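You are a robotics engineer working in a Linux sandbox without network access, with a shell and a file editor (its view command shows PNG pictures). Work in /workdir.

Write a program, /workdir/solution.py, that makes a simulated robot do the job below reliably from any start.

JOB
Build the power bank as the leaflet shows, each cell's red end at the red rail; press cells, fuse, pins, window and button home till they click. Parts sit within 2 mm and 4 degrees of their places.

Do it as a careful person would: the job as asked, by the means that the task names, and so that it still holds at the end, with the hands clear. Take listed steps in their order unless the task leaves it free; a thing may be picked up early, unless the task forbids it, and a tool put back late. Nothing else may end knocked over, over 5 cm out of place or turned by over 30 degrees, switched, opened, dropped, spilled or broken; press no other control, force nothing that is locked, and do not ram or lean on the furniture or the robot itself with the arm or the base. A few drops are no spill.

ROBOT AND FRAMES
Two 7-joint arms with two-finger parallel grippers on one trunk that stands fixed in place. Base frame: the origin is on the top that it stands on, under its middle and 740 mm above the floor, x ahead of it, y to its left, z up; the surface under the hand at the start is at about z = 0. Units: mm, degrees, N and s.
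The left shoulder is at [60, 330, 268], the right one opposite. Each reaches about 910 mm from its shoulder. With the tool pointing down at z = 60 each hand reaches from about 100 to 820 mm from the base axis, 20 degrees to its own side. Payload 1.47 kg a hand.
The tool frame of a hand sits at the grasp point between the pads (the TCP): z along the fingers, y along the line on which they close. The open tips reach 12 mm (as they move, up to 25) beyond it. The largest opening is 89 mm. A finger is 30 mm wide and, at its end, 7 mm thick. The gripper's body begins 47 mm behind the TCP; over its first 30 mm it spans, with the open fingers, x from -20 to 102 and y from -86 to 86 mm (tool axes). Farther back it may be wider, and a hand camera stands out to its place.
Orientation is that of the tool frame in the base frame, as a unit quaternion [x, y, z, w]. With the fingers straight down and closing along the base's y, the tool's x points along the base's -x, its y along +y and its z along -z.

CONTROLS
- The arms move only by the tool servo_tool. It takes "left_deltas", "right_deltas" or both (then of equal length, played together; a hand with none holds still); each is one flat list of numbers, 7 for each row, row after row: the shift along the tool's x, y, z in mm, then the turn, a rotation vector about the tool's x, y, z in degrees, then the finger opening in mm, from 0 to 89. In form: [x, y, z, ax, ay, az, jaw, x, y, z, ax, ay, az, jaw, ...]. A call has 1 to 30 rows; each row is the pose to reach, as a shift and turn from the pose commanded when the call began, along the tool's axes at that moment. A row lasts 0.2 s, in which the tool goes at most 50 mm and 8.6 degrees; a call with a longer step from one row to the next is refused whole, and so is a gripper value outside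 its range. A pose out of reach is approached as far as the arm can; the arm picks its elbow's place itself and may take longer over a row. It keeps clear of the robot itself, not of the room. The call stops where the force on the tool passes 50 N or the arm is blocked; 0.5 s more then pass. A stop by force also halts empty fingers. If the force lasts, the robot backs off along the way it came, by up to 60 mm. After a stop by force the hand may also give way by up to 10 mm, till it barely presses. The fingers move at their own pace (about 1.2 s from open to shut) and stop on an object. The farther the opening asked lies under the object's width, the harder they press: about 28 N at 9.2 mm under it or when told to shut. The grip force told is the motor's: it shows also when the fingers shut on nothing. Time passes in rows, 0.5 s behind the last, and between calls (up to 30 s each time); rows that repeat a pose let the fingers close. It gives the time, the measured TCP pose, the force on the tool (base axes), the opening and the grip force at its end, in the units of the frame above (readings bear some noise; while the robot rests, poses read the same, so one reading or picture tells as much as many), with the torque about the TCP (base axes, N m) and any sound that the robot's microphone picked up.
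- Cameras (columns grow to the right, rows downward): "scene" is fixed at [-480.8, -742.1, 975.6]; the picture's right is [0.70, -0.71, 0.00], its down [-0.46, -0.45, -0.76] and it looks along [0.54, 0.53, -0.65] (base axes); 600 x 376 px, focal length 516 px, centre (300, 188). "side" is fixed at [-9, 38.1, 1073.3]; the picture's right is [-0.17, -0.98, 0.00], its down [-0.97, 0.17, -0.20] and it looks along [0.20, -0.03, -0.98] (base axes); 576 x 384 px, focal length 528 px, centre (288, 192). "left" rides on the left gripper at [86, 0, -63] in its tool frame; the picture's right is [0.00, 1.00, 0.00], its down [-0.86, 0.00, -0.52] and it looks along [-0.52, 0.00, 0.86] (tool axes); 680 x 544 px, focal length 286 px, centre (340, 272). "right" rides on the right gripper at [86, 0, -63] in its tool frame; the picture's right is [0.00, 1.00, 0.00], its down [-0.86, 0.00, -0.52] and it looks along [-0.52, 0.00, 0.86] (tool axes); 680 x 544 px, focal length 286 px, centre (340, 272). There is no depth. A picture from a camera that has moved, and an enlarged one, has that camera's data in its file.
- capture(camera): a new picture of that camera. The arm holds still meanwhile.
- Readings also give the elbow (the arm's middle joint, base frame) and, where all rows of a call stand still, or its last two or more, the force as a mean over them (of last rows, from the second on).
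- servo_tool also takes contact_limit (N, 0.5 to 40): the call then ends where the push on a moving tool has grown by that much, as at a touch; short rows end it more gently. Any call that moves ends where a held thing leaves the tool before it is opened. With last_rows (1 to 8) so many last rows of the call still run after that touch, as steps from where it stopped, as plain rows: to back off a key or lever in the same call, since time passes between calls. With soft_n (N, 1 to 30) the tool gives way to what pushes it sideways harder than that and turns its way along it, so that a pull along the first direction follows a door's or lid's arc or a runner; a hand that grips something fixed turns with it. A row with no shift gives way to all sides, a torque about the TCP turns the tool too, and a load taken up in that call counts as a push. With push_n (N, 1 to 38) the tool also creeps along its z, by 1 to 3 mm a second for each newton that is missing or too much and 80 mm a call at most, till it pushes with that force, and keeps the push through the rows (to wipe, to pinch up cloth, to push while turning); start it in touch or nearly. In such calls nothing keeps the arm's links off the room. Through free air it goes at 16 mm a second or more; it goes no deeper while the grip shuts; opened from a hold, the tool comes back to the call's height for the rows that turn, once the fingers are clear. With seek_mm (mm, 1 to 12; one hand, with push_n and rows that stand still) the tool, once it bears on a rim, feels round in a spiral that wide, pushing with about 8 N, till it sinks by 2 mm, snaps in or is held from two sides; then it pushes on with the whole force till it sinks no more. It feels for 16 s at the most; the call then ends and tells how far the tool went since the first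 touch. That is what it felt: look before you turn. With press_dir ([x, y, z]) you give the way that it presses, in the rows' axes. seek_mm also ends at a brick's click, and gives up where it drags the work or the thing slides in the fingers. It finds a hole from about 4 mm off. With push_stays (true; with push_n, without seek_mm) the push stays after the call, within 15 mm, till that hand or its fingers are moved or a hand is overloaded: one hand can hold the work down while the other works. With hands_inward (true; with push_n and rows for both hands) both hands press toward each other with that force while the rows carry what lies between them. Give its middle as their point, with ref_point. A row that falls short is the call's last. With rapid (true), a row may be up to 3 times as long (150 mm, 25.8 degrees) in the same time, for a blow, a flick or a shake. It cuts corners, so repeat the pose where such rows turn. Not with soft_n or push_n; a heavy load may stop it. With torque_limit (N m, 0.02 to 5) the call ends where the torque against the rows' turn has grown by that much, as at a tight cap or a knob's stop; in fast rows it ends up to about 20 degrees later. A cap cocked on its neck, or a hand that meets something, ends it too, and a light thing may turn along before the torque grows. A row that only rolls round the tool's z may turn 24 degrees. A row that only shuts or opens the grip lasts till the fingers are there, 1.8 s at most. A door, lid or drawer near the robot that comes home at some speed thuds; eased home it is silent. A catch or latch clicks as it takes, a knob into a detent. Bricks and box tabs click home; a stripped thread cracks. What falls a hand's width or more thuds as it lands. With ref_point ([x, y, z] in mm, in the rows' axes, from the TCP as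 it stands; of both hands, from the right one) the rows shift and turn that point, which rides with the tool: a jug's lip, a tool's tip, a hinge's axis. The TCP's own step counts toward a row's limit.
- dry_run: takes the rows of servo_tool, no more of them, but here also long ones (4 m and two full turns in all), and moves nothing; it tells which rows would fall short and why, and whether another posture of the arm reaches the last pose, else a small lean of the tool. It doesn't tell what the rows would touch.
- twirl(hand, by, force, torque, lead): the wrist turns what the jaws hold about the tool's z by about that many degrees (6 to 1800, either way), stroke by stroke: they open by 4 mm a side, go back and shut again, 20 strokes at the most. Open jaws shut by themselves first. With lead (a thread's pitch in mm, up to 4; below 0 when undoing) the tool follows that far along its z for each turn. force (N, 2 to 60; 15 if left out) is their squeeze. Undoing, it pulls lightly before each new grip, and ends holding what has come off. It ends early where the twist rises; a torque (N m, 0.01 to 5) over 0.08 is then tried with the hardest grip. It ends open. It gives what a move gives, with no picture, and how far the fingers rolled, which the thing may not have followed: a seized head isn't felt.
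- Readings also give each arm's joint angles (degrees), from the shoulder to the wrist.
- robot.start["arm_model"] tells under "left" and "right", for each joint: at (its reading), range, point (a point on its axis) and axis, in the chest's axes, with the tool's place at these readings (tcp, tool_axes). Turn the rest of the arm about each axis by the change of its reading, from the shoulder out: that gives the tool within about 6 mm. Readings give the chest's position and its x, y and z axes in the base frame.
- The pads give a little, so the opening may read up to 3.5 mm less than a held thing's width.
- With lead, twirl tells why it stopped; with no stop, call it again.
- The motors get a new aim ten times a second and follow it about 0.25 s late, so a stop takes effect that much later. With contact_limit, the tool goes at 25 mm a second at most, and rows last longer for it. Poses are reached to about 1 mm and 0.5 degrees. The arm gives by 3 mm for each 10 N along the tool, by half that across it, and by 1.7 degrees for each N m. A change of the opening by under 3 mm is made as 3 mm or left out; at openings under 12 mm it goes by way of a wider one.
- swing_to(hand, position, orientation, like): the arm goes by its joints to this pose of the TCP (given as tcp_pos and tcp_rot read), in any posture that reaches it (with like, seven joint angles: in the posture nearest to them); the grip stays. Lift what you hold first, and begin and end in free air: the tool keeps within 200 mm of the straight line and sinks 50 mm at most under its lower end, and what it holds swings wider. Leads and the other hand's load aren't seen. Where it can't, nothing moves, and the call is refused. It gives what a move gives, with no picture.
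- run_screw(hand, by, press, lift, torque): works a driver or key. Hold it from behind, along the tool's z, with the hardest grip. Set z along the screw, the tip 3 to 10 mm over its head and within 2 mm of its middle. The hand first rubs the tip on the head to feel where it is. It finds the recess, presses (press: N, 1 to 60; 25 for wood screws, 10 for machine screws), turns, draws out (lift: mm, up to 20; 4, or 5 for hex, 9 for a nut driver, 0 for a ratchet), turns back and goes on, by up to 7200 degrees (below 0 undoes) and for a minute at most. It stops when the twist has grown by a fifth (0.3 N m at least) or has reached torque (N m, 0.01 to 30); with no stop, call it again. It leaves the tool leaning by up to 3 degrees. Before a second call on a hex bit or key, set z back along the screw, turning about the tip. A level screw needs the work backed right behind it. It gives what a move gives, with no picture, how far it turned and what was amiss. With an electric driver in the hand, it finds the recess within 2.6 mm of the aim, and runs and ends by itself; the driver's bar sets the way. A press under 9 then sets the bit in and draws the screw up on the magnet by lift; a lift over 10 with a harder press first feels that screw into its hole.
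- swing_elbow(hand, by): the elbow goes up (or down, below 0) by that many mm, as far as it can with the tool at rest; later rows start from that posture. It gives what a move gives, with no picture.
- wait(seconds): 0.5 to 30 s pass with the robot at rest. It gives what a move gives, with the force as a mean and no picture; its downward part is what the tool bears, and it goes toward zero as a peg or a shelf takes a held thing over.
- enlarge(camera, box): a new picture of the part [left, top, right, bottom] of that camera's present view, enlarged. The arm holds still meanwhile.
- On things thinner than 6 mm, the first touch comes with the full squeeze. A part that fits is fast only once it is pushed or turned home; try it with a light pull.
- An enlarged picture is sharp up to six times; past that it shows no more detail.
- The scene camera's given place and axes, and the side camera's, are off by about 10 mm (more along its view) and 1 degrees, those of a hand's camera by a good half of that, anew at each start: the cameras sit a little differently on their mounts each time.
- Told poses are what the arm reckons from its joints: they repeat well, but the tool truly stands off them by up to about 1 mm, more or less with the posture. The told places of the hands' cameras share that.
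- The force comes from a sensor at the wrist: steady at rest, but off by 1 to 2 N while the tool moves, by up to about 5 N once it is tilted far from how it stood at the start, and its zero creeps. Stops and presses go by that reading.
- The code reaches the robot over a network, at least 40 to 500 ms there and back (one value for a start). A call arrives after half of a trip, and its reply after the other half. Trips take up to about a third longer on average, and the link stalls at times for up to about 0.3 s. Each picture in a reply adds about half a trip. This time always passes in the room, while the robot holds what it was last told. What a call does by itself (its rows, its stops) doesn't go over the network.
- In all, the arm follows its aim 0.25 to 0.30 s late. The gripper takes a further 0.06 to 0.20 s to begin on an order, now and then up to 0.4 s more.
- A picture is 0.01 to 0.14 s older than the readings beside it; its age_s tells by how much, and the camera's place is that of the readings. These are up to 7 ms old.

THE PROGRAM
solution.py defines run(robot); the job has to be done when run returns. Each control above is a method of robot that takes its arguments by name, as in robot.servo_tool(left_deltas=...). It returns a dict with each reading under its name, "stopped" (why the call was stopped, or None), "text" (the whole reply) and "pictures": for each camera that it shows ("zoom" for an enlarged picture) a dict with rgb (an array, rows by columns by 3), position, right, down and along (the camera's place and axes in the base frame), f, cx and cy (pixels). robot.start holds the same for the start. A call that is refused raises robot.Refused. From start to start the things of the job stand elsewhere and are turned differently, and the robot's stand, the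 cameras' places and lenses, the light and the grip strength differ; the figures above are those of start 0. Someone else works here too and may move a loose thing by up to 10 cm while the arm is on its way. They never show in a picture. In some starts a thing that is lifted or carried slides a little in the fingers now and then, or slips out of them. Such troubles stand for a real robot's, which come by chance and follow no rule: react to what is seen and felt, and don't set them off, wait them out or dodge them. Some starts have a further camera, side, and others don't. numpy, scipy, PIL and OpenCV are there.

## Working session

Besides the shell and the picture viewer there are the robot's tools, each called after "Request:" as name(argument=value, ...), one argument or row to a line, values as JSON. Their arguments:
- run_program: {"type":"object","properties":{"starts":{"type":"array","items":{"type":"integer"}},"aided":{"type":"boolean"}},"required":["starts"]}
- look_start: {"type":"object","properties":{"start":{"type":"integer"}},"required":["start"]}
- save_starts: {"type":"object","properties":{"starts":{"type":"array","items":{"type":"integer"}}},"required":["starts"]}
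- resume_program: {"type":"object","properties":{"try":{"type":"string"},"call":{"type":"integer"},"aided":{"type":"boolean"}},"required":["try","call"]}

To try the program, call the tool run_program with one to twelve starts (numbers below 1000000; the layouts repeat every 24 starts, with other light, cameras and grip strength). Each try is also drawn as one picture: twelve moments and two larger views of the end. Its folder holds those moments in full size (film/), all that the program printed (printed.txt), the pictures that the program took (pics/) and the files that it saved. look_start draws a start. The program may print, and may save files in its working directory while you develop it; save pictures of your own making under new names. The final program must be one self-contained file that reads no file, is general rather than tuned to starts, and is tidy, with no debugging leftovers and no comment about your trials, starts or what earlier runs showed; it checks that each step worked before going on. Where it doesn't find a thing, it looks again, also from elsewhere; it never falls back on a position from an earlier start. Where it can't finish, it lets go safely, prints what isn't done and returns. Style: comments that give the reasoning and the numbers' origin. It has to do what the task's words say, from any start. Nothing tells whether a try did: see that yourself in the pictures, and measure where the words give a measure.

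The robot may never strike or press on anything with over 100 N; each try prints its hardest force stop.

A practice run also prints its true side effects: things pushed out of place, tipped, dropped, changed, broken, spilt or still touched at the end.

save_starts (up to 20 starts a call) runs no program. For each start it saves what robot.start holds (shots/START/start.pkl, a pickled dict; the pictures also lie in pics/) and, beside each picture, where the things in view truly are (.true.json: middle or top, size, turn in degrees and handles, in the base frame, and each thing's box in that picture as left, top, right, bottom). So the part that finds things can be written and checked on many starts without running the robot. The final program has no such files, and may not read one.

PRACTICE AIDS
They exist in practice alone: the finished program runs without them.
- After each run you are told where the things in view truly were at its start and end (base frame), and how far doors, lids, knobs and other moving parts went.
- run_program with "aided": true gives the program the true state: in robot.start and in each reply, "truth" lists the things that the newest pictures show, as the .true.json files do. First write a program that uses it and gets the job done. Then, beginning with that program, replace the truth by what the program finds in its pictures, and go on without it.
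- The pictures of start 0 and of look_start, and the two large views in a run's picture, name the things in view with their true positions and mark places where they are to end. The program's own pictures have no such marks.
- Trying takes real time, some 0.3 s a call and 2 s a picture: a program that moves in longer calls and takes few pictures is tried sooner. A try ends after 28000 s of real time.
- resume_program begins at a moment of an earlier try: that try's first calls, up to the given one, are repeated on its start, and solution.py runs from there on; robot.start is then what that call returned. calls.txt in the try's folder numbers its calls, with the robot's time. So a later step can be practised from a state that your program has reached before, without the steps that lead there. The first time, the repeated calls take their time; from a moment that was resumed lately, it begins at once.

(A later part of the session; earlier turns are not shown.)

```bash
cd /workdir; cat dev/arm.py
```

```text
#IMPORTS
from vis import *
#END

# The room, as the arms' spheres may use it. The left forearm starts almost against the side wall.
SIDE_WALL_Y, BACK_WALL_X = 492.0, 635.0
SHELF_X, SHELF_Z = 415.0, 640.0
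LEAFLET_FOOT_X, LEAFLET_LEAN, LEAFLET_TOP = 412.0, 0.55, 280.0
LEAFLET_Y = (-420.0, 240.0)
FIXTURES = [((0, 0, 0), (0, 0, 60), 52), ((-80, 0, 105), (55, 0, 105), 36), ((-10, 0, 110), (-330, 0, 900), 28),
            ((-300, -70, 900), (-300, 70, 900), 90), ((380, -570, 10), (330, -640, 10), 110)]    # mast, its head, cloth
# Parked, an arm is clear of the work, and its shoulder's bulge is turned away so that the other can reach past its foot.
PARKED = {'left': (115, 40, -120, 130, 10, 55, 0), 'right': (45, -35, -70, 120, -25, 80, 0)}
BERTH = 9.0                                                         # the robot stops this much farther from itself than we do from walls
FEET = np.array([(60.0, 330.0, 0.0), (60.0, -330.0, 0.0)])          # under the shoulders
CLUTTER_TOP = 48.0                                                  # nothing on the table, the built bank too, is higher


class Failed(Exception):
    """A step that didn't work."""


class NoWay(Failed):
    """An arm can't get there."""


class Refusal(Failed):
    """The robot has refused a call, and has not moved."""


def to_segment(points, a, b):
    a, b = np.asarray(a, float), np.asarray(b, float)
    t = np.clip((points - a) @ (b - a) / max((b - a) @ (b - a), 1e-9), 0, 1)
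    return np.linalg.norm(points - a - t[..., None] * (b - a), axis=-1)


def tip_reach(gap):
    """How far the finger tips reach beyond the TCP: they ride on 55 mm links, and reach 12 mm when wide open."""
    return np.sqrt(55.0 ** 2 - (gap / 2 - 9.035) ** 2) - 30.04


def foot_room(tools, gap):
    """How far the hand at each of these poses is from where the robot halts it short of an arm's foot. The hand's
    outermost spots and the two rounded boxes round a foot are fitted to what dry_run tells, to about 4 mm."""
    spots = np.array([(x, a * y, z) for a in (-1, 1) for x, y, z in
                      ((0, 0.54 * gap, tip_reach(gap) - 13), (1, 38 + 0.38 * gap, -50), (89.5, 4, -80), (-38, 13, -97))])
    points = (spots @ tools[:, :3, :3].transpose(0, 2, 1) + tools[:, None, :3, 3])[:, :, None] - FEET
    return np.min([np.linalg.norm(np.maximum(np.abs(points - middle) - half, 0), axis=-1).min(axis=(1, 2)) - radius
                   for middle, half, radius in (((9, 0, 65), (19, 8, 12), 72), ((2, 0, 180), (7, 0, 100), 78.5))], axis=0)


class Arm:
    """One arm: what it reads, where it has room, and how it gets there."""

    def __init__(self, rig, name):
        self.rig, self.name = rig, name
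        self.chain = Chain(rig.robot.start, name)
        self.other = None
        self.jaw = 89.0
        self.load = []                                              # spheres round what the hand holds, in the tool frame
        self.aim = self.T                                           # the pose last commanded
        self.parked = False
        self.refused = []                                           # the swings that the robot would not make on this trip
        self.random = np.random.default_rng(1)
        self.learn()

    def read(self, what):
        return np.array(self.rig.reply[f'{self.name}_{what}'], float)

    @property
    def T(self):
        return pose(Rotation.from_quat(self.read('tcp_rot')).as_matrix(), self.read('tcp_pos'))

    @property
    def q(self):
        return self.read('joint angles')

    @property
    def gap(self):
        return float(self.read('finger_gap'))

    @property
    def span(self):
        """How wide the fingers stand or are about to."""
        return max(self.jaw, self.gap)

    def clearance(self, Q, floor=None, other=None, near=False, jaw=None):
        """The least room in mm that each posture leaves. The hand counts against the table only if a floor height is
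        given, and not against the other hand if near. other: the other arm's posture, or False to leave it out.
        jaw: the opening, if not the present one."""
        jaw = self.span if jaw is None else jaw
        C, r, link = self.chain.spheres(Q, jaw, self.load)
        x, y, z = C[..., 0], C[..., 1], C[..., 2]
        hand = link >= 7
        leaflet = np.maximum.reduce([(LEAFLET_FOOT_X + LEAFLET_LEAN * z - x) / np.hypot(1, LEAFLET_LEAN),
                                     z - LEAFLET_TOP, LEAFLET_Y[0] - y, y - LEAFLET_Y[1]])
        shelf = np.hypot(np.maximum(SHELF_X - x, 0), np.maximum(SHELF_Z - z, 0))
        table = np.where(hand, 1e3 if floor is None else z - floor + 15, z - 35)
        if floor is None:
            leaflet = np.where(link == 8, 1e3, leaflet + 15 * hand)
        room = [SIDE_WALL_Y - y, BACK_WALL_X - x, leaflet, shelf, table]
        room += [to_segment(C, a, b) - radius for a, b, radius in FIXTURES]
        least = (np.minimum.reduce(room) - r)[:, link > 0].min(axis=1)
        least = np.minimum(least, foot_room(self.chain.poses(Q), jaw) + 8)
        at_foot = hand[:, None] & (floor is None)                   # at work beside a foot, that finer measure decides
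        i, j = np.nonzero((link[:, None] - link >= 3) & (link != 5) | (link[:, None] >= 7) & (link == 5))
        berth = np.where(at_foot & (link == 0), -15, BERTH * (link <= 1))[i, j]
        least = np.minimum(least, (np.linalg.norm(C[:, i] - C[:, j], axis=2) - r[i] - r[j] - berth).min(axis=1))
        if other is not False:
            D, s, their = self.other.chain.spheres(self.other.q if other is None else other, self.other.span, self.other.load)
            apart = np.sqrt(np.maximum((C ** 2).sum(2)[..., None] + (D[0] ** 2).sum(1) - 2 * C @ D[0].T, 0)) - r[:, None] - s
            apart -= np.where(at_foot & (their == 0), -15, BERTH * ((link[:, None] < 7) | (their < 7)))
            if near:
                apart[:, (link[:, None] >= 7) & (their >= 7) & ((link[:, None] == 8) | (their == 8))] = 1e3
            least = np.minimum(least, apart.min(axis=(1, 2)))
        return least

    def strain(self, Q, **how):
        """What speaks against each posture: little room, a joint near its end, a stretched elbow, a straight wrist, or an
        upright upper arm with the elbow's axis across the shoulder's. There the servo would throw the arm about."""
        room = self.clearance(Q, **how)
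        slack = np.minimum(Q - self.chain.low, self.chain.high - Q).min(axis=1)
        cost = 3 * np.maximum(40 - room, 0) + 3 * np.maximum(20 - slack, 0) + 2 * np.maximum(35 - Q[:, 3], 0)
        knot = np.hypot(Q[:, 1], np.abs(Q[:, 2]) - 90)
        cost += 1.5 * np.maximum(20 - Q[:, 5], 0) + 3 * np.maximum(30 - knot, 0)
        return np.where((room > 8) & (Q[:, 5] > 0) & (knot > 15), cost, np.inf)

    def learn(self, n=5000):
        """Gather postures with room all round, with the tool over the table and pointing down or up to 60 degrees off."""
        draw = self.random.uniform
        z = unit(np.column_stack([draw(-1.2, 1.2, (n, 2)) * draw(0, 1, (n, 1)) ** 0.5, -np.ones(n)]))
        T = np.array([frame(x, z, p) for x, z, p in zip(draw(-1, 1, (n, 3)), z, draw((60, -480, 20), (470, 470, 330), (n, 3)))])
        seeds = draw((-90, -70, -120, 50, -170, 0, -90), (140, 80, 120, 170, 170, 140, 90), (n, 7))
        Q, _ = self.chain.solve(T, seeds, rounds=25, margin=10)
        self.known = Q[(np.concatenate([self.clearance(part, other=False) for part in np.array_split(Q, 10)]) > 10) & (Q[:, 5] > 0)]
        self.known[:, 6] = 0

    def seeds(self, poses, n):
        """For each pose n known postures that come near it, with the last joint rolled to suit."""
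        _, A, p, R = self.chain.forward(self.known)
        off = np.linalg.norm(poses[:, None, :3, 3] - p, axis=2) + 200 * np.linalg.norm(poses[:, None, :3, 2] - R[:, :, 2], axis=2)
        near = np.argsort(off * self.random.uniform(1, 1.8, off.shape), axis=1)[:, :n]
        x = np.einsum('knij,ki->knj', R[near], poses[:, :3, 0])
        Q = self.known[near]
        Q[..., 6] = np.degrees(np.arctan2(x[..., 1], x[..., 0])) * np.sign(A[0, 6] @ R[0, :, 2])
        return Q.reshape(-1, 7)

    def postures(self, options, tries=16, start=None, **how):
        """For several runs of poses: the postures at a run's first pose from which the tool can be servoed through the
        rest, best first, as (costs, which run, postures). start: the posture that the arm comes from."""
        options = np.asarray(options)
        start = self.q if start is None else start
        run = np.repeat(np.arange(len(options)), tries)
        seeds = self.seeds(options[:, -1], tries)
        seeds[::tries] = start
        Q, ok = self.chain.solve(options[run, -1], seeds, rounds=25, margin=7)
        Q, run, cost = Q[ok], run[ok], np.zeros(ok.sum())
        for k in reversed(range(options.shape[1])):
            if len(Q):
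                before = Q
                Q, ok = self.chain.solve(options[run, k], Q, rounds=15)
                cost = np.maximum(cost, self.strain(Q, **how))
                ok &= (np.abs(Q - before).max(axis=1) < 45) & np.isfinite(cost)
                Q, run, cost = Q[ok], run[ok], cost[ok]
        cost = cost + np.abs(Q - start) @ (1, 1, 0.7, 1, 0.6, 0.6, 0.25) / 6
        order = np.argsort(cost)
        return cost[order], run[order], Q[order]

    def swingable(self, Q):
        """Whether swing_to will keep to each posture: it looks for another where the hand is high, a joint is near its
        end, the wrist is nearly straight, or the upper arm is upright, leans far out or far back under an open elbow."""
        Q = np.atleast_2d(Q)
        slack = np.minimum(Q - self.chain.low, self.chain.high - Q).min(axis=1)
        return ((self.chain.forward(Q)[2][:, 2] < 390) & (slack > 15) & (Q[:, 5] > 25) & (np.abs(np.abs(Q[:, 1]) - 50) < 40)
                & (Q[:, 1] > np.minimum(-55, 89 - Q[:, 3])))

    def strays(self, q):
        """The posture and those that swing_to may take for it: it moves the elbow's circle by up to 8 degrees."""
        P, A, p, _ = self.chain.forward(q)
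        idle = np.linalg.svd(np.hstack([np.cross(A[0], p - P[0]), 200 * A[0]]).T)[2][-1]
        return q + np.outer((0, -8, 8), idle / np.abs(idle).max())

    def free(self, a, b, floor=CLUTTER_TOP + 8):
        """Whether a swing from a to b has room. A start that is tighter than asked may be left, but not made tighter."""
        t = np.linspace(0, np.abs(b - a).max(), int(np.abs(b - a).max() / 4) + 2)
        for end, need in zip(self.strays(b), (14, 5, 5)):
            room = self.clearance(np.linspace(a, end, len(t)), floor)
            if (room < np.minimum(need, room[0] - 2 + 0.1 * t)).any():
                return False
        return self.stations(a, b) is not None

    def stations(self, a, b):
        """Where to halt on the joint-straight way from a to b so that the tool stays near a straight line in between,
        as swing_to asks; None if a halt would fall on a posture that it doesn't keep to. Nor does it keep to that way
        if a load would tip by 50 degrees on it, or clearly more than at its end."""
        Q = np.linspace(a, b, 25)
        (_, _, p, R), fit_to_halt, at, halts = self.chain.forward(Q), self.swingable(Q), 0, []

        def direct(i, k):
            tips = np.degrees(np.arccos(np.clip(R[i:k + 1, 2] @ R[i, 2], -1, 1))) * bool(self.load)
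            return (to_segment(p[i:k + 1], p[i], p[k]).max() < 150 and p[i:k + 1, 2].min() > min(p[i, 2], p[k, 2]) - 30
                    and tips.max() < np.clip(tips[-1] + 7, 20, 42)
                    and all(np.abs(Q[[i, k]] - ends).max() > 0.3 * np.ptp(ends, axis=0).max() for ends in self.refused))

        while at < 24:
            at = next((k for k in range(24, at, -1) if fit_to_halt[k] and direct(at, k)), None)
            if at is None:
                return None
            halts.append(Q[at])
        return halts

    def route(self, goal):
        """Postures to go through, joint-straight, from here to the goal: two trees of random steps grown till they meet."""
        start = self.q
        if self.free(start, goal):
            return [goal]
        trees = [[(start, None)], [(goal, None)]]
        for k in range(900):
            grown, facing = trees[k % 2], trees[1 - k % 2]
            aim = start + (goal - start) * self.random.random() + self.random.normal(0, 8 + k / 8, 7)
            i = int(np.argmin([np.linalg.norm(q - aim) for q, _ in grown]))
            q = grown[i][0] + (aim - grown[i][0]) * min(1, 60 / np.linalg.norm(aim - grown[i][0]))
            if not self.swingable(q)[0] or self.clearance(q, CLUTTER_TOP + 8)[0] < 14 or not self.free(grown[i][0], q):
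                continue
            grown.append((q, i))
            j = int(np.argmin([np.linalg.norm(p - q) for p, _ in facing]))
            if not self.free(*(q, facing[j][0])[::1 if k % 2 == 0 else -1]):
                continue
            halves = []
            for tree, i in zip(trees, (len(grown) - 1, j) if k % 2 == 0 else (j, len(grown) - 1)):
                halves.append([])
                while i is not None:
                    halves[-1].append(tree[i][0])
                    i = tree[i][1]
            path, short = halves[0][::-1] + halves[1], []
            while len(path) > 1:
                i = next((i for i in range(len(path) - 1, 1, -1) if self.free(path[0], path[i])), 1)
                path = path[i:]
                short.append(path[0])
            return short
        return None

    def swing(self, q):
        """Swing to q; whether the arm got to that very posture."""
        aim = self.chain.pose_of(q)
        self.parked = False
        q0 = self.q  #DEV
        try:
            reply = self.rig.call('swing_to', hand=self.name, position=aim[:3, 3].tolist(),
                                  orientation=Rotation.from_matrix(aim[:3, :3]).as_quat().tolist(), like=q.tolist())
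        except Refusal:
            print('SWING REFUSED', self.name, q0.round(1).tolist(), q.round(1).tolist(), self.other.q.tolist(), self.jaw, self.other.jaw)  #DEV
            self.refused.append(np.array([self.q, q]))
            return False
        self.aim = self.T
        SWINGS.append((self.name, q0, q, self.q, self.other.q, self.jaw, self.other.jaw))  #DEV
        if np.abs(self.q - q).max() > 8: print('SWING OFF', self.name, np.round(q), self.q - np.round(q))  #DEV
        if reply['stopped']:
            raise Failed(f"the {self.name} arm was stopped: {reply['stopped']}")
        return np.abs(self.q - q).max() < 10

    def rows(self, poses):
        steps = inv(self.aim) @ np.array(poses)
        rows = np.column_stack([steps[:, :3, 3], Rotation.from_matrix(steps[:, :3, :3]).as_rotvec(degrees=True), [self.jaw] * len(steps)])
        return {self.name + '_deltas': rows.ravel().tolist()}

    def permitted(self, poses):
        """Whether the robot, which keeps clear of itself by rules of its own, would servo through these poses."""
        text = self.rig.call('dry_run', **self.rows(poses))['text']
        print('   dry', self.name, text if 'fall short' in text else 'ok')  #DEV
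        return 'fall short' not in text

    def servo(self, poses, jaw=None, bearing=False, **options):
        """Go through these poses. Rows count from the pose last commanded, which is never told: it is reckoned from the
        readings, which scatter round it by 0.3 mm, unless the hand is bearing on something."""
        if jaw is not None:
            self.jaw = float(np.clip(jaw, 0, 89))
        self.parked = self.parked and distance(poses[-1], self.aim) < 1
        reply = self.rig.call('servo_tool', **self.rows(poses), **options)
        astray = reply['stopped'] or not bearing and (distance(poses[-1], self.T) > 1.2 or angle_between(poses[-1], self.T) > 0.7)
        self.aim = between(poses[-1], self.T, 1 if astray else 0 if bearing else 0.3)
        return reply

    def steps(self, A, B, step):
        n = int(np.clip(np.ceil(max(distance(A, B) / step, angle_between(A, B) / 7)), 1, 30))
        return [between(A, B, k / n) for k in range(1, n + 1)]

    def line(self, T, jaw=None, step=25.0, **options):
        return self.servo(self.steps(self.aim, T, step), jaw, **options)

    def set_jaw(self, jaw):
        return self.servo([self.aim], jaw, bearing=True)

    def open_wide(self, jaws=(89, 65, 45)):
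        """Open the fingers as far as there is room for them: they hide least from the camera then."""
        need = min(5, self.clearance(self.q)[0] - 1)
        jaw = next((jaw for jaw in jaws if self.clearance(self.q, jaw=jaw)[0] > need), 0)
        if jaw > self.jaw:
            self.set_jaw(jaw)

    def foresee(self, poses, q=None):
        """The postures that servoing through these poses leads to, as far as it gets, and whether it gets through.
        The servo moves the joints as little as it can."""
        Q, A = ([self.q], self.aim) if q is None else ([q], self.chain.pose_of(q))
        for B in poses:
            for T in self.steps(A, B, 30):
                q, ok = self.chain.solve(T, Q[-1], rounds=8)
                if not ok[0] or np.abs(q[0] - Q[-1]).max() > 20:
                    return np.array(Q), False
                Q.append(q[0])
            A = B
        return np.array(Q), True

    def ease(self, q):
        """A posture fit for swinging that the servo links with q by a straight line, or None."""
        T = self.chain.pose_of(q)
        T = T @ spin(EZ, np.clip(q[6], -150, 150) - q[6])
        for spot, lean in (((330, 150, 200), 0), ((450, 70, 270), 0), ((400, 250, 220), 0), ((260, 60, 200), 0), ((330, 150, 200), 1)):
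            axes = T if lean else frame(T[:3, 0] - 0.5 * T[:3, 2] * np.sign(T[2, 0]), -EZ)
            way, _ = self.foresee([pose(axes[:3, :3], np.multiply(spot, (1, self.chain.side, 1)))], q)
            room = self.clearance(way)
            for k in np.nonzero(self.swingable(way) & (np.minimum.accumulate(room) > min(8, room[0] - 2)))[0]:
                if (self.clearance(self.strays(way[k]), CLUTTER_TOP + 8) > (16, 8, 8)).all():
                    return way[k]
        return None

    def lowest(self, T):
        """The height of the lowest point of the fingers and their load, with the tool at T."""
        spheres = [((x, y * (self.span / 2 + 7), tip_reach(self.span)), 0) for x in (-16, 16) for y in (-1, 1)] + self.load
        return min(apply(T, centre)[2] - radius for centre, radius in spheres)

    def glide(self, poses, limit=np.inf, **how):
        """Servo straight to the first of these poses, if all the way through the rest stays under that strain."""
        way, through = self.foresee(poses)
        strain, room = self.strain(way, **how), self.clearance(way, **how)
        tight = strain >= limit + 30
        leaving = np.logical_and.accumulate(tight & (room > min(room[0] - 3, 8)))          # a tight start may be left
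        if not through or strain[-1] >= limit or (tight & ~leaving).any() or room.min() < 28 and not self.permitted(poses):
            return False
        if distance(self.aim, poses[0]) > 0.5 or angle_between(self.aim, poses[0]) > 0.3:
            if self.line(poses[0], step=30)['stopped']:
                raise Failed(f"the {self.name} arm was stopped on its way: {self.rig.reply['stopped']}")
        return True

    def swing_near(self, q):
        """Swing to q, or to a posture near it from which the servo can go on. False if there is no way."""
        goal, out = self.ease(q), self.ease(self.q)
        if goal is None:
            return False
        if out is not None and not self.free(self.q, goal):
            self.glide([self.chain.pose_of(out)])
        self.refused = []
        for _ in range(6):                                          # after a refusal or another posture: plan anew from there
            path = self.route(goal)
            if path is None:
                return False
            halts = [halt for a, b in zip([self.q, *path], path) for halt in self.stations(a, b) or [b]]
            if all(self.swing(halt) for halt in halts) or distance(self.T, self.chain.pose_of(goal)) < 10 and not self.refused:
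                return True
        return False

    def travel(self, poses, **how):
        """Bring the tool to the first of these poses, in a posture from which it can be servoed through the rest: in a
        straight line where that leaves room, else by the joints."""
        self.rise()
        if self.glide(poses, 25, **how):
            return
        _, _, Q = self.postures([poses], tries=40, **how)
        if len(Q) and self.glide(poses, self.strain(Q[:1], **how)[0] + 25, **how):
            return
        tried = []
        for q in Q:
            if len(tried) < 5 and all(np.abs(q - p).max() > 12 for p in tried):
                tried.append(q)
                if self.swing_near(q) and self.glide(poses, **how):
                    return
        if not self.glide(poses, **how):
            print('NOWAY', self.name, len(Q), len(tried), poses[0][:3, 3], poses[-1][:3, 3])  #DEV
            raise NoWay(f'there is no way for the {self.name} arm')

    def travel_any(self, runs, **how):
        """Travel to the first of these runs that there is a way to; returns its number."""
        for k, poses in enumerate(runs):
            with contextlib.suppress(NoWay):
                self.travel(poses, **how)
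                return k
        raise NoWay(f'there is no way for the {self.name} arm')

    def lift(self, height, step=25.0):
        """Lift the hand by that much: straight up or, beside an arm's foot, slanting away from it."""
        outward = unit((self.aim[:3, 3] - FEET[int(self.aim[1, 3] < 0)]) * (1, 1, 0))
        for slant in (0, 0.2, 0.4, 0.7):
            goal = shift(*height * (EZ + slant * outward)) @ self.aim
            room = foot_room(np.array([self.aim, *self.steps(self.aim, goal, 5)]), self.span)
            if room.min() > min(room[0] - 0.5, 8):
                break
        self.line(goal, step=step)

    def rise(self):
        """Lift the hand till it is above everything on the table."""
        missing = CLUTTER_TOP + 12 - self.lowest(self.aim)
        if missing > 1:
            self.lift(missing)

    def park(self):
        if not self.parked:
            self.rise()
            goal = np.r_[PARKED[self.name][:6], np.clip(self.q[6], -140, 140)]
            if not self.swing_near(goal):
                self.travel([self.chain.pose_of(goal)])
                self.swing_near(goal)
            if np.abs(self.q - goal).max() > 8: print('PARK OFF', self.name, self.q - goal)  #DEV
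            self.parked = True


class Rig:
    """The robot with its two arms and its latest readings."""

    def __init__(self, robot, kind=Arm):
        self.robot, self.reply, self.clicks = robot, robot.start, 0
        self.left, self.right = self.arms = kind(self, 'left'), kind(self, 'right')
        self.left.other, self.right.other = self.right, self.left

    def call(self, control, **arguments):
        self.calls = getattr(self, 'calls', 0) + 1  #DEV
        try:
            reply = getattr(self.robot, control)(**arguments)
        except self.robot.Refused as refusal:
            raise Refusal(f'{control} was refused: {refusal}') from None
        if control == 'dry_run': return reply  #DEV
        self.clicks += sum(line.startswith('heard') and ('snap' in line or 'click' in line) for line in reply['text'].splitlines())
        if 'heard' in reply['text'] or reply['stopped'] and 'as was asked' not in reply['stopped']: print('   !!', self.calls, control, [l for l in reply['text'].splitlines() if l.startswith('heard')], reply['stopped'])  #DEV
        if 'would meet' in reply['text']: print('   !! would meet', self.calls, [(h.name, reply[h.name + '_joint angles'], h.clearance(np.array(reply[h.name + '_joint angles'])).round()) for h in self.arms], 0)  #DEV
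        self.truth = reply.get('truth')  #DEV
        if 'left_tcp_pos' in reply:
            self.reply = reply
        return reply
```

```bash
cd /workdir; cat dev/find.py dev/eye.py
```

```text
#IMPORTS
from eye import *
#END

UP, DOWN = (0, 0, 1), (0, 0, -1)
FLANKS = [(1, 0, 0), (-1, 0, 0), (0, 1, 0), (0, -1, 0)]


def resting(up):
    """The orientation of a thing that turns this side of it up."""
    return frame(EX if abs(unit(up)[0]) < 0.9 else EY, up)[:3, :3].T


class Thing:
    """A thing on the table or in a hand. It is found by cues: a colour, the least and most length and the least
    width of its patch, and that patch's middle on the thing. ups: the sides that it may turn up. period: the turn about
    its z axis after which it looks the same; 0 if it is round. levels: how high its lowest point may lie."""

    def __init__(self, name, solids, cues, ups=(UP,), period=360, levels=(0, 4)):
        self.name, self.solids, self.cues, self.ups, self.period, self.levels = name, solids, cues, ups, period, levels
        self.points = np.vstack([s.points for s in solids])
        self.middle = (self.points.min(axis=0) + self.points.max(axis=0)) / 2
        self.radius = np.linalg.norm(self.points - self.middle, axis=1).max()
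        self.skin = np.vstack([np.linspace(*ends, int(np.linalg.norm(ends[1] - ends[0]) / 3) + 2) for s in solids for ends in s.ends])
        self.big = self.radius > 100
        self.hand = self.local = None
        self.tries = self.misses = 0                                # how often it was its turn, and how often a grasp failed

    @property
    def T(self):
        return self.local if self.hand is None else self.hand.T @ self.local

    @property
    def place(self):
        return apply(self.T, self.middle)

    def put(self, T, hand=None):
        """Note its pose (None if it is lost), and the hand that holds it."""
        self.hand, self.local = hand, T if hand is None else inv(hand.T) @ T

    def leeway(self, height=0.7):
        return stiffness((10, 10, height), (0.1, 0.1, 10) if self.big else (4, 4, 10) if self.radius > 25 else 12)

    def levelled(self, T, level):
        """The pose nearest to T in which it rests squarely on a level face at that height."""
        up, k = T[2, :3], np.abs(T[2, :3]).argmax()
        side = np.eye(3)[k] * np.sign(up[k]) if self.period or k == 2 else unit(up * (1, 1, 0))
        flat = pose(T[:3, :3] @ Rotation.align_vectors([up], [side])[0].as_matrix(), apply(T, self.middle)) @ shift(*-self.middle)
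        return shift(z=level - apply(flat, self.points)[:, 2].min()) @ flat

    def judge(self, T, pics, prior, known, reaches=(3, 2, 1.2, 0.8, 0.5)):
        """The pose near T that close pictures show, as (merit, pose). The merit counts sharp edges and right colours alike."""
        T, share = fit(self.solids, T, pics, prior, reaches, known)
        return (share + agreement(pics, self.solids, T, blur=0.6, screens=known)[0]) / 2, T

    def locate(self, pics, spot, point, known, radius, angle=None):
        """Its best pose with that spot of it within radius of the point, as (agreement, pose). angle: that of its sides."""
        found = []
        for up in self.ups:
            period = (self.period or 1) if up in (UP, DOWN) else 360
            yaws = np.arange(0, period, min(20, 280 / self.radius))
            if angle is not None:
                yaws = [angle + a + d for a in range(0, period, 90) for d in (-2, 0, 2)]
            poses = [pose(turn(EZ, yaw) @ resting(up), point) @ shift(*-np.asarray(spot, float)) for yaw in yaws]
            poses = [shift(z=-apply(T, self.points)[:, 2].min()) @ T for T in poses]
            found += match(self.solids, poses, pics, lattice(radius, max(1.5, radius / 6), self.levels), max(1.6, radius / 8))[:1]
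        best = max(score for score, _ in found)
        poses = [fit(self.solids, T, pics, self.leeway(), screens=known)[0] for score, T in found if score > max(0.15, 0.7 * best)]
        return max([(agreement(pics, self.solids, T, blur=0.6, screens=known)[0], T) for T in poses] or [(0, None)], key=lambda f: f[0])

    def candidates(self, pics, known, tumbled=False):
        """Poses at which the pictures may show this thing, as (agreement, pose)."""
        found = []
        for colour, shortest, longest, thin, spot in self.cues:
            alike = [(solids, T) for solids, T in known if solids not in (LID_TRAY, PARTS_TRAY) and any(s.colour == colour for s in solids)]
            height, tried = np.mean(self.levels) + (spot[2] if self.big else 7), []
            for middle, length, angle in patches(pics, colour, height, alike, thin):
                if shortest < length < longest and all(np.linalg.norm(middle - p) > 6 for p in tried):
                    tried.append(middle)
                    long = self.radius > 50
                    found.append(self.locate(best_views(pics, middle), spot, middle, known, 15 if long else 7.5, angle if long else None))
        return found


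def best_views(pics, point, n=3):
    """The pictures that show this point, the steepest first."""
    showing = [pic for pic in pics if pic.inside(pic.project(point)) and np.isinf(depth_to(pic.screens, pic.eye, np.array([point - pic.eye]))[0])]
    return sorted(showing or pics, key=lambda pic: -unit(pic.eye - point)[2])[:n]


def all_things():
    """The things, in the order in which they are looked for: what is found explains its patches away."""
    rolling = [UP, (0, 1, 0.35), (0, 1, 0), (0, 1, -0.35), DOWN]
    return ([Thing('case', CASE, [('red', 70, 160, 1, (-16.5, 35.4, 18)), ('grey', 170, 250, 21, (0, 0, 12))], levels=(0,)),
             Thing('parts tray', PARTS_TRAY, [('blue', 200, 300, 3, (0, 0, 4))], levels=(0,)),
             Thing('lid tray', LID_TRAY, [('blue', 200, 300, 3, (0, 0, 4))], levels=(0,)),
             Thing('lid', LID, [('grey', 150, 240, 21, (0, 0, 18))])]
            + [Thing('pad', PAD, [('white', 100, 160, 7, (0, 0, 5))], period=180, levels=(0, 4, 11)) for _ in range(2)]
            + [Thing('cell', CELL, [('red', 10, 45, 3, (0, 0, 27))], [(0, 1, -0.17), (0, 1, 0), (0, 1, 0.17)], 0, (0, 5)) for _ in range(6)]
            + [Thing('pin', PIN, [('orange', 8, 45, 5, (0, 0, 6))], rolling, 0) for _ in range(4)]
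            + [Thing('button', BUTTON, [('red', 8, 30, 5, (0, 0, 4))], rolling, 0),
               Thing('torch', TORCH, [('yellow', 8, 30, 1, (0, 6.5, 14))]),
               Thing('fuse', FUSE, [('yellow', 8, 35, 3, (0, 0, 6))], [UP, (0, 1, 0), DOWN, (1, 0, 0)], 180, (0, 4, 5.6)),
               Thing('board', BOARD, [('black', 8, 50, 5, (0, 0, 13)), ('pcb', 15, 50, 1, (0, 3, 8))]),
               Thing('window', WINDOW, [('black', 10, 35, 7, (0, 0, 6)), ('glass', 10, 35, 7, (0, 0, 6))], period=90, levels=(0, 4, 6))])


GOOD = 0.6                                                          # the merit of a part that is plainly at the pose tried
SURE = 0.4                                                          # things agree by 0.5 to 0.9, look-alikes by less
SPOTS = (('right', (260, -300)), ('left', (240, -20)), ('left', (260, 170)), ('left', (250, 340)))     # these cover the table


class Bench:
    """The robot, and what it knows of the things on the table."""

    def __init__(self, robot):
        self.rig = Rig(robot, Hand)
        self.things = all_things()
        self.case, *self.trays = self.things[:3]
        self.leaflet, self.leaflet_score = shift(420, -90), 0.0
        self.doubts = []                                            # (name, place) where a closer look has not borne a find out
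        self.random = np.random.default_rng(2)

    def known(self, *but):
        return [(thing.solids, thing.T) for thing in self.things if thing.local is not None and thing not in but]

    def level_at(self, point):
        """The height of the table or the tray's floor under this point."""
        floors = [(tray.solids[0], apply(inv(tray.T), point)) for tray in self.trays if tray.local is not None]
        return max([floor.high[2] for floor, at in floors if (np.abs(at[:2]) < floor.high[:2]).all()], default=0)

    def overlook(self, hand, spot, stray=0.0):
        """A panorama of the table round this spot, from a viewpoint that strays by about so many mm."""
        point = np.array([*(spot + self.random.normal(0, stray, 2)), 0])
        yaws = self.random.permutation(12)[:4 if stray else 12] * 30
        hand.go_to_any([hand.facing(point, 270, yaw, tilt, 0.1) for yaw in yaws for tilt in (15, 25)])
        pic = hand.panorama()
        pic.screens += [(thing.solids, thing.T) for thing in self.things if thing.hand]
        return pic

    def calibrate(self):
        """Find each camera's place on its hand, by its own fingers and by the case seen from all round."""
        hands = self.rig.right, self.rig.left
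        for hand in hands:
            hand.find_fingers()
        for stray in (0, 30, 60, 60):
            self.search([self.overlook(hands[0], (220, -80), stray)], [self.case])
            if self.case.T is not None:
                break
        else:
            raise Failed('the case is nowhere to be seen')
        for hand in hands:
            pics = []
            for yaw in range(0, 360, 90):
                with contextlib.suppress(NoWay):
                    hand.go_to_any([hand.facing(self.case.T[:3, 3], 190, yaw + d, tilt) for d in (-30, 0, 30) for tilt in (-10, 0, 10)])
                    pics.append(hand.picture(apply(self.case.T, self.case.points * 1.1)))
            self.case.put(hand.calibrate(self.case.T, pics))

    def possible(self, thing, T):
        """Whether a thing can be there: not inside another, and not in the leaflet, which shows pictures of them all."""
        place = apply(T, thing.middle)
        x, y, _ = apply(inv(self.leaflet), place)
        if x > 0 and abs(y) < 210 + 0.3 * x:
            return False
        if thing.big:
            return thing not in self.trays or all(t.local is None or np.linalg.norm(place - t.place) > 60 for t in self.trays)
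        return gaps(apply(T, [[thing.solids[0].middle]]), self.known(thing, *self.trays) + ARM_FEET, 5).min() > 0.8

    def doubted(self, thing, T):
        """How often a thing of this kind was sought in vain at that pose."""
        return sum(name == thing.name and np.linalg.norm(apply(T, thing.middle) - place) < 12 for name, place in self.doubts)

    def find_leaflet(self, pics):
        """Place the leaflet by its white lower edge. It stands across the back of the table, turned by up to 6 degrees."""
        poses = [shift(420, -90) @ spin(EZ, a) for a in np.arange(-7, 7.1, 0.5)]
        shifts = np.array([(x, y, 0) for x in np.arange(-30, 31, 1.5) for y in range(-135, 136, 3)])
        score, T = match(LEAFLET_FOOT, poses, pics, shifts, 1.5)[0]
        print('leaflet', round(score, 2), T[:2, 3])  #DEV
        if score > self.leaflet_score:
            self.leaflet, self.leaflet_score = T, score

    def search(self, pics, things, wanted=None):
        """Look in the pictures for those of these things that are lost; harder for those of the wanted name."""
        for name in dict.fromkeys(thing.name for thing in things if thing.local is None):
            lost = [thing for thing in things if thing.name == name and thing.local is None]
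            found = [(score, T) for score, T in lost[0].candidates(pics, self.known(), name == wanted) if T is not None]
            for score, T in sorted(((score - 0.12 * self.doubted(lost[0], T), T) for score, T in found), key=lambda f: -f[0]):
                if lost and score > SURE * (0.7 if lost[0] in self.trays or name == wanted else 1) and self.possible(lost[0], T):
                    print('found', name, round(score, 2), apply(T, lost[0].middle))  #DEV
                    lost.pop().put(T)
                    continue
                print('  not', name, round(score, 2), T is not None and T[:3, 3]) if score > 0.3 else 0  #DEV

    def survey(self, stray=0.0, wanted=None):
        """Look over the whole table: forget what is no longer at its place, and find what is lost."""
        TAG[0] = 'sur'  #DEV
        pics = []
        for name, spot in SPOTS:
            for hand in sorted(self.rig.arms, key=lambda hand: (bool(hand.load), hand.name != name)):
                with contextlib.suppress(NoWay):
                    pics.append(self.overlook(hand, spot, stray))
                    break
        if self.leaflet_score < SURE:
            self.find_leaflet(pics)
        for thing in self.things:
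            if thing.local is not None and thing.hand is None:
                views = best_views(pics, thing.place)
                T = fit(thing.solids, thing.T, views, thing.leeway(), screens=self.known(thing))[0]
                if agreement(views, thing.solids, T, blur=0.6, screens=self.known(thing))[0] < 0.75 * SURE:
                    print('gone', thing.name, thing.place)  #DEV
                    thing.put(None)
        self.search(pics, self.things, wanted)

    def close_ups(self, place, reach):
        """Two close pictures of what lies within reach of this place, from sides at least 30 degrees apart."""
        hands, pics = sorted(self.rig.arms, key=lambda hand: hand.chain.side * (-170 - place[1])), []
        for hand, ranges in [(hand, ranges) for hand in hands for ranges in ((130, 160), (200, 250))]:
            views = [hand.facing(place, far + reach, yaw, tilt, 0.1) for yaw in range(0, 360, 30)
                     for far, tilt in ((ranges[0], 0), (ranges[0], 25), (ranges[1], 45), (ranges[1], -15))]
            with contextlib.suppress(NoWay):
                while len(pics) < 2:
                    hand.go_to_any([T for T in views if all(unit((T @ hand.mount)[:3, 3] - place) @ unit(pic.eye - place) < 0.86 for pic in pics)])
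                    pics.append(hand.picture(around(place[None], reach)))
        if not pics:
            raise NoWay('no camera gets there')
        return pics

    def settle(self, part, starts, pics):
        """The part's best pose in these close pictures, from these rough ones, as (merit, pose). Pictures tell the height
        and the tilt far less well than the rest, so a pose in which it rests flat on a known level has a head start."""
        known, found = self.known(part), []
        for T in starts:
            merit, free = part.judge(T, pics, part.leeway(2), known)
            sunk = -min(apply(free, part.points)[:, 2].min(), gaps(apply(free, part.points)[None], known, 3).min())
            found.append((merit - 0.1 * (len(pics) < 2) - 0.04 * max(sunk - 1, 0), free))
        free = max(found, key=lambda f: f[0])[1]
        on_tray = self.level_at(apply(free, part.middle)) > 0
        for level in [level for level in part.levels if (level > 0) == on_tray]:
            poses = [part.levelled(T, level) for T in (free, starts[0])]
            for T in (*poses, match(part.solids, poses, pics, lattice(5, 1), 1.2, known)[0][1]):
                merit, T = part.judge(T, pics, stiffness((5, 5, 0.15), (0.05, 0.05, 5)), known)
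                found.append((merit + 0.05, T))
        print('settle', part.name, len(pics), [round(f[0], 2) for f in found])  #DEV
        return max(found, key=lambda f: f[0])

    def inspect(self, part):
        """Look at a part closely, and set it and its neighbours right."""
        TAG[0] = 'look_' + part.name  #DEV
        place, reach = part.place, max(part.radius + 10, 42)
        pics = self.close_ups(place, reach)
        anew = None if part.radius > 50 else part.locate(pics, part.middle, place, self.known(part), 9)[1]
        merit, T = self.settle(part, [T for T in (part.T, anew) if T is not None], pics)
        print('inspect', part.name, round(merit, 2), place, apply(T, part.middle), 'tilt', np.degrees(np.arccos(T[2, 2])).round())  #DEV
        if merit < (SURE if self.doubted(part, part.T) else GOOD):
            self.doubts.append((part.name, place))
            part.put(None)
            raise Failed(f'the {part.name} is not where it was')
        part.put(T)
        for thing in self.things:
            if thing is not part and thing.local is not None and thing.hand is None and np.linalg.norm(thing.place - place) < reach + thing.radius:
                T, share = fit(thing.solids, thing.T, pics, stiffness((2, 2, 0.5), (0.05, 0.05, 0.5) if thing.big else 5), screens=self.known(thing))
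                if share > 0.3:
                    thing.put(T)
        return pics
#IMPORTS
from shapes import *
#END

BEFORE_WALL = {'left': (459, 369, 272), 'right': (305, -572, 329)}
ON_TABLE = stiffness((10, 10, 0.3), (0.02, 0.02, 10))


def told_camera(shot):
    axes = np.array([shot['right'], shot['down'], shot['along']]).T
    return pose(Rotation.from_matrix(axes).as_matrix(), shot['position'])


class Hand(Arm):
    """An arm with its camera."""

    def __init__(self, rig, name):
        super().__init__(rig, name)
        self.lens = rig.robot.start['pictures'][name]
        self.told_mount = self.mount = inv(self.T) @ told_camera(self.lens)
        self.finger_pictures = []

    def develop(self, shot):
        # the camera's axes are told with more digits than the tool's quaternion
        tool = pose((told_camera(shot) @ inv(self.told_mount))[:3, :3], self.T[:3, 3])
        screens = [(fingers(round(hand.gap, 1)), T) for hand, T in ((self, tool), (self.other, self.other.T))]
        pic = Picture(shot, tool @ self.mount, screens)
        pic.tool = tool
        keep(self, shot, pic)  #DEV
        return pic

    def enlarged(self, box):
        return self.rig.call('enlarge', camera=self.name, box=[int(round(v)) for v in box])['pictures']['zoom']

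    def picture(self, points=None):
        """A picture of the whole view, or enlarged (up to six times) to just hold these points."""
        if points is None:
            return self.develop(self.rig.call('capture', camera=self.name)['pictures'][self.name])
        size = np.array(self.lens['rgb'].shape[1::-1])
        c = apply(inv(self.T @ self.mount), points)
        pixels = np.clip((self.lens['cx'], self.lens['cy']) + self.lens['f'] * c[:, :2] / np.maximum(c[:, 2:], 1), 0, size)
        low, high = pixels.min(axis=0), pixels.max(axis=0)
        half = size / 2 * np.clip(((high - low) / size).max(), 1 / 6, 1)
        middle = np.clip((low + high) / 2, half, size - half)
        return self.develop(self.enlarged([*(middle - half), *(middle + half)]))

    def panorama(self):
        """The whole view at twice the detail, from four enlarged quarters."""
        h, w = self.lens['rgb'].shape[:2]
        tiles = [[self.enlarged([u, v, u + w / 2, v + h / 2]) for u in (0, w / 2)] for v in (0, h / 2)]
        return self.develop({**tiles[0][0], 'rgb': np.vstack([np.hstack([tile['rgb'] for tile in row]) for row in tiles])})

    def facing(self, point, far, yaw, tilt, above=0.2):
        """The tool pose from which the camera sees the point from that far, above the fingers in its picture."""
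        axes = down(yaw, tilt)
        return pose(axes, np.asarray(point, float) - axes @ apply(self.mount, far * unit((0, -above, 1))))

    def go_to_any(self, poses):
        """Go to the one of these poses that is easiest to reach."""
        self.other.park()
        if not self.load:
            self.rise()
            self.open_wide()
        _, run, _ = self.postures([[T] for T in poses], tries=8, floor=CLUTTER_TOP)
        self.travel_any([[poses[k]] for k in dict.fromkeys(run)][:3])

    def find_fingers(self):
        """Place the camera by the two finger tips, seen against the bare wall ahead."""
        self.other.park()
        self.travel([pose(down(0, -38), BEFORE_WALL[self.name])])
        for jaw in (89, 20):
            self.set_jaw(jaw)
            solids = fingers(round(self.gap, 1))
            if jaw == 89:
                pic = self.picture()
                pic.screens = []
                cube = np.array([(x, y, z) for x, y, _ in lattice(14, 2) for z in range(-14, 15, 2)]) @ pic.tool[:3, :3].T
                T = match(solids, [pic.tool], [pic], cube, blur=1.5)[0][1]
                self.mount = inv(T) @ pic.T
            tips = [s.points for s in solids[1::4]]
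            for points in tips if jaw == 89 else [np.vstack(tips)]:
                pic = self.picture(apply(self.T, np.vstack([points + d for d in (-6, 6)])))
                pic.screens, pic.solids = [], solids
                self.finger_pictures.append(pic)
        self.calibrate()

    def calibrate(self, case=None, pics=()):
        """Fit the camera's place on the hand to the finger pictures and, with the case's pose, to pictures of the case."""
        case = first = np.eye(4) if case is None else case
        prior = np.zeros((12, 12))
        prior[:6, :6], prior[6:, 6:] = stiffness(8, 0.7), ON_TABLE                # the cameras sit off by about that much
        views = self.finger_pictures + list(pics)
        slack = np.zeros((len(views), 6))
        for reach in (3, 2, 1.5, 1, 0.7, 0.7):
            terms = []
            for pic, own in zip(views, slack):
                pic.T = pic.tool @ self.mount
                on_case = pic in pics
                T = moved(case, own) if on_case else pic.tool
                A, offset, weight, _ = edge_terms(pic, CASE if on_case else pic.solids, T, reach)
                R = pic.T[:3, :3]
                by_mount = -A @ np.block([[R, np.cross(R.T, T[:3, 3] - pic.eye).T], [np.zeros((3, 3)), R]])
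                terms.append((np.hstack([by_mount, A * on_case]), A * on_case, offset, weight))
            drift = np.r_[offset_of(inv(self.told_mount) @ self.mount, np.eye(4)), offset_of(case, first)]
            step, own = solve_edges(terms, prior, drift, slack, reach / 2)
            self.mount, case, slack = self.mount @ moved(np.eye(4), step[:6]), moved(case, step[6:]), slack + own
        for pic in views:
            pic.T = pic.tool @ self.mount
        print(self.name, 'mount', (self.mount - self.told_mount)[:3, 3], np.degrees(drift[3:6]), 'slack', slack[:, :3].std(0))  #DEV
        return case
```

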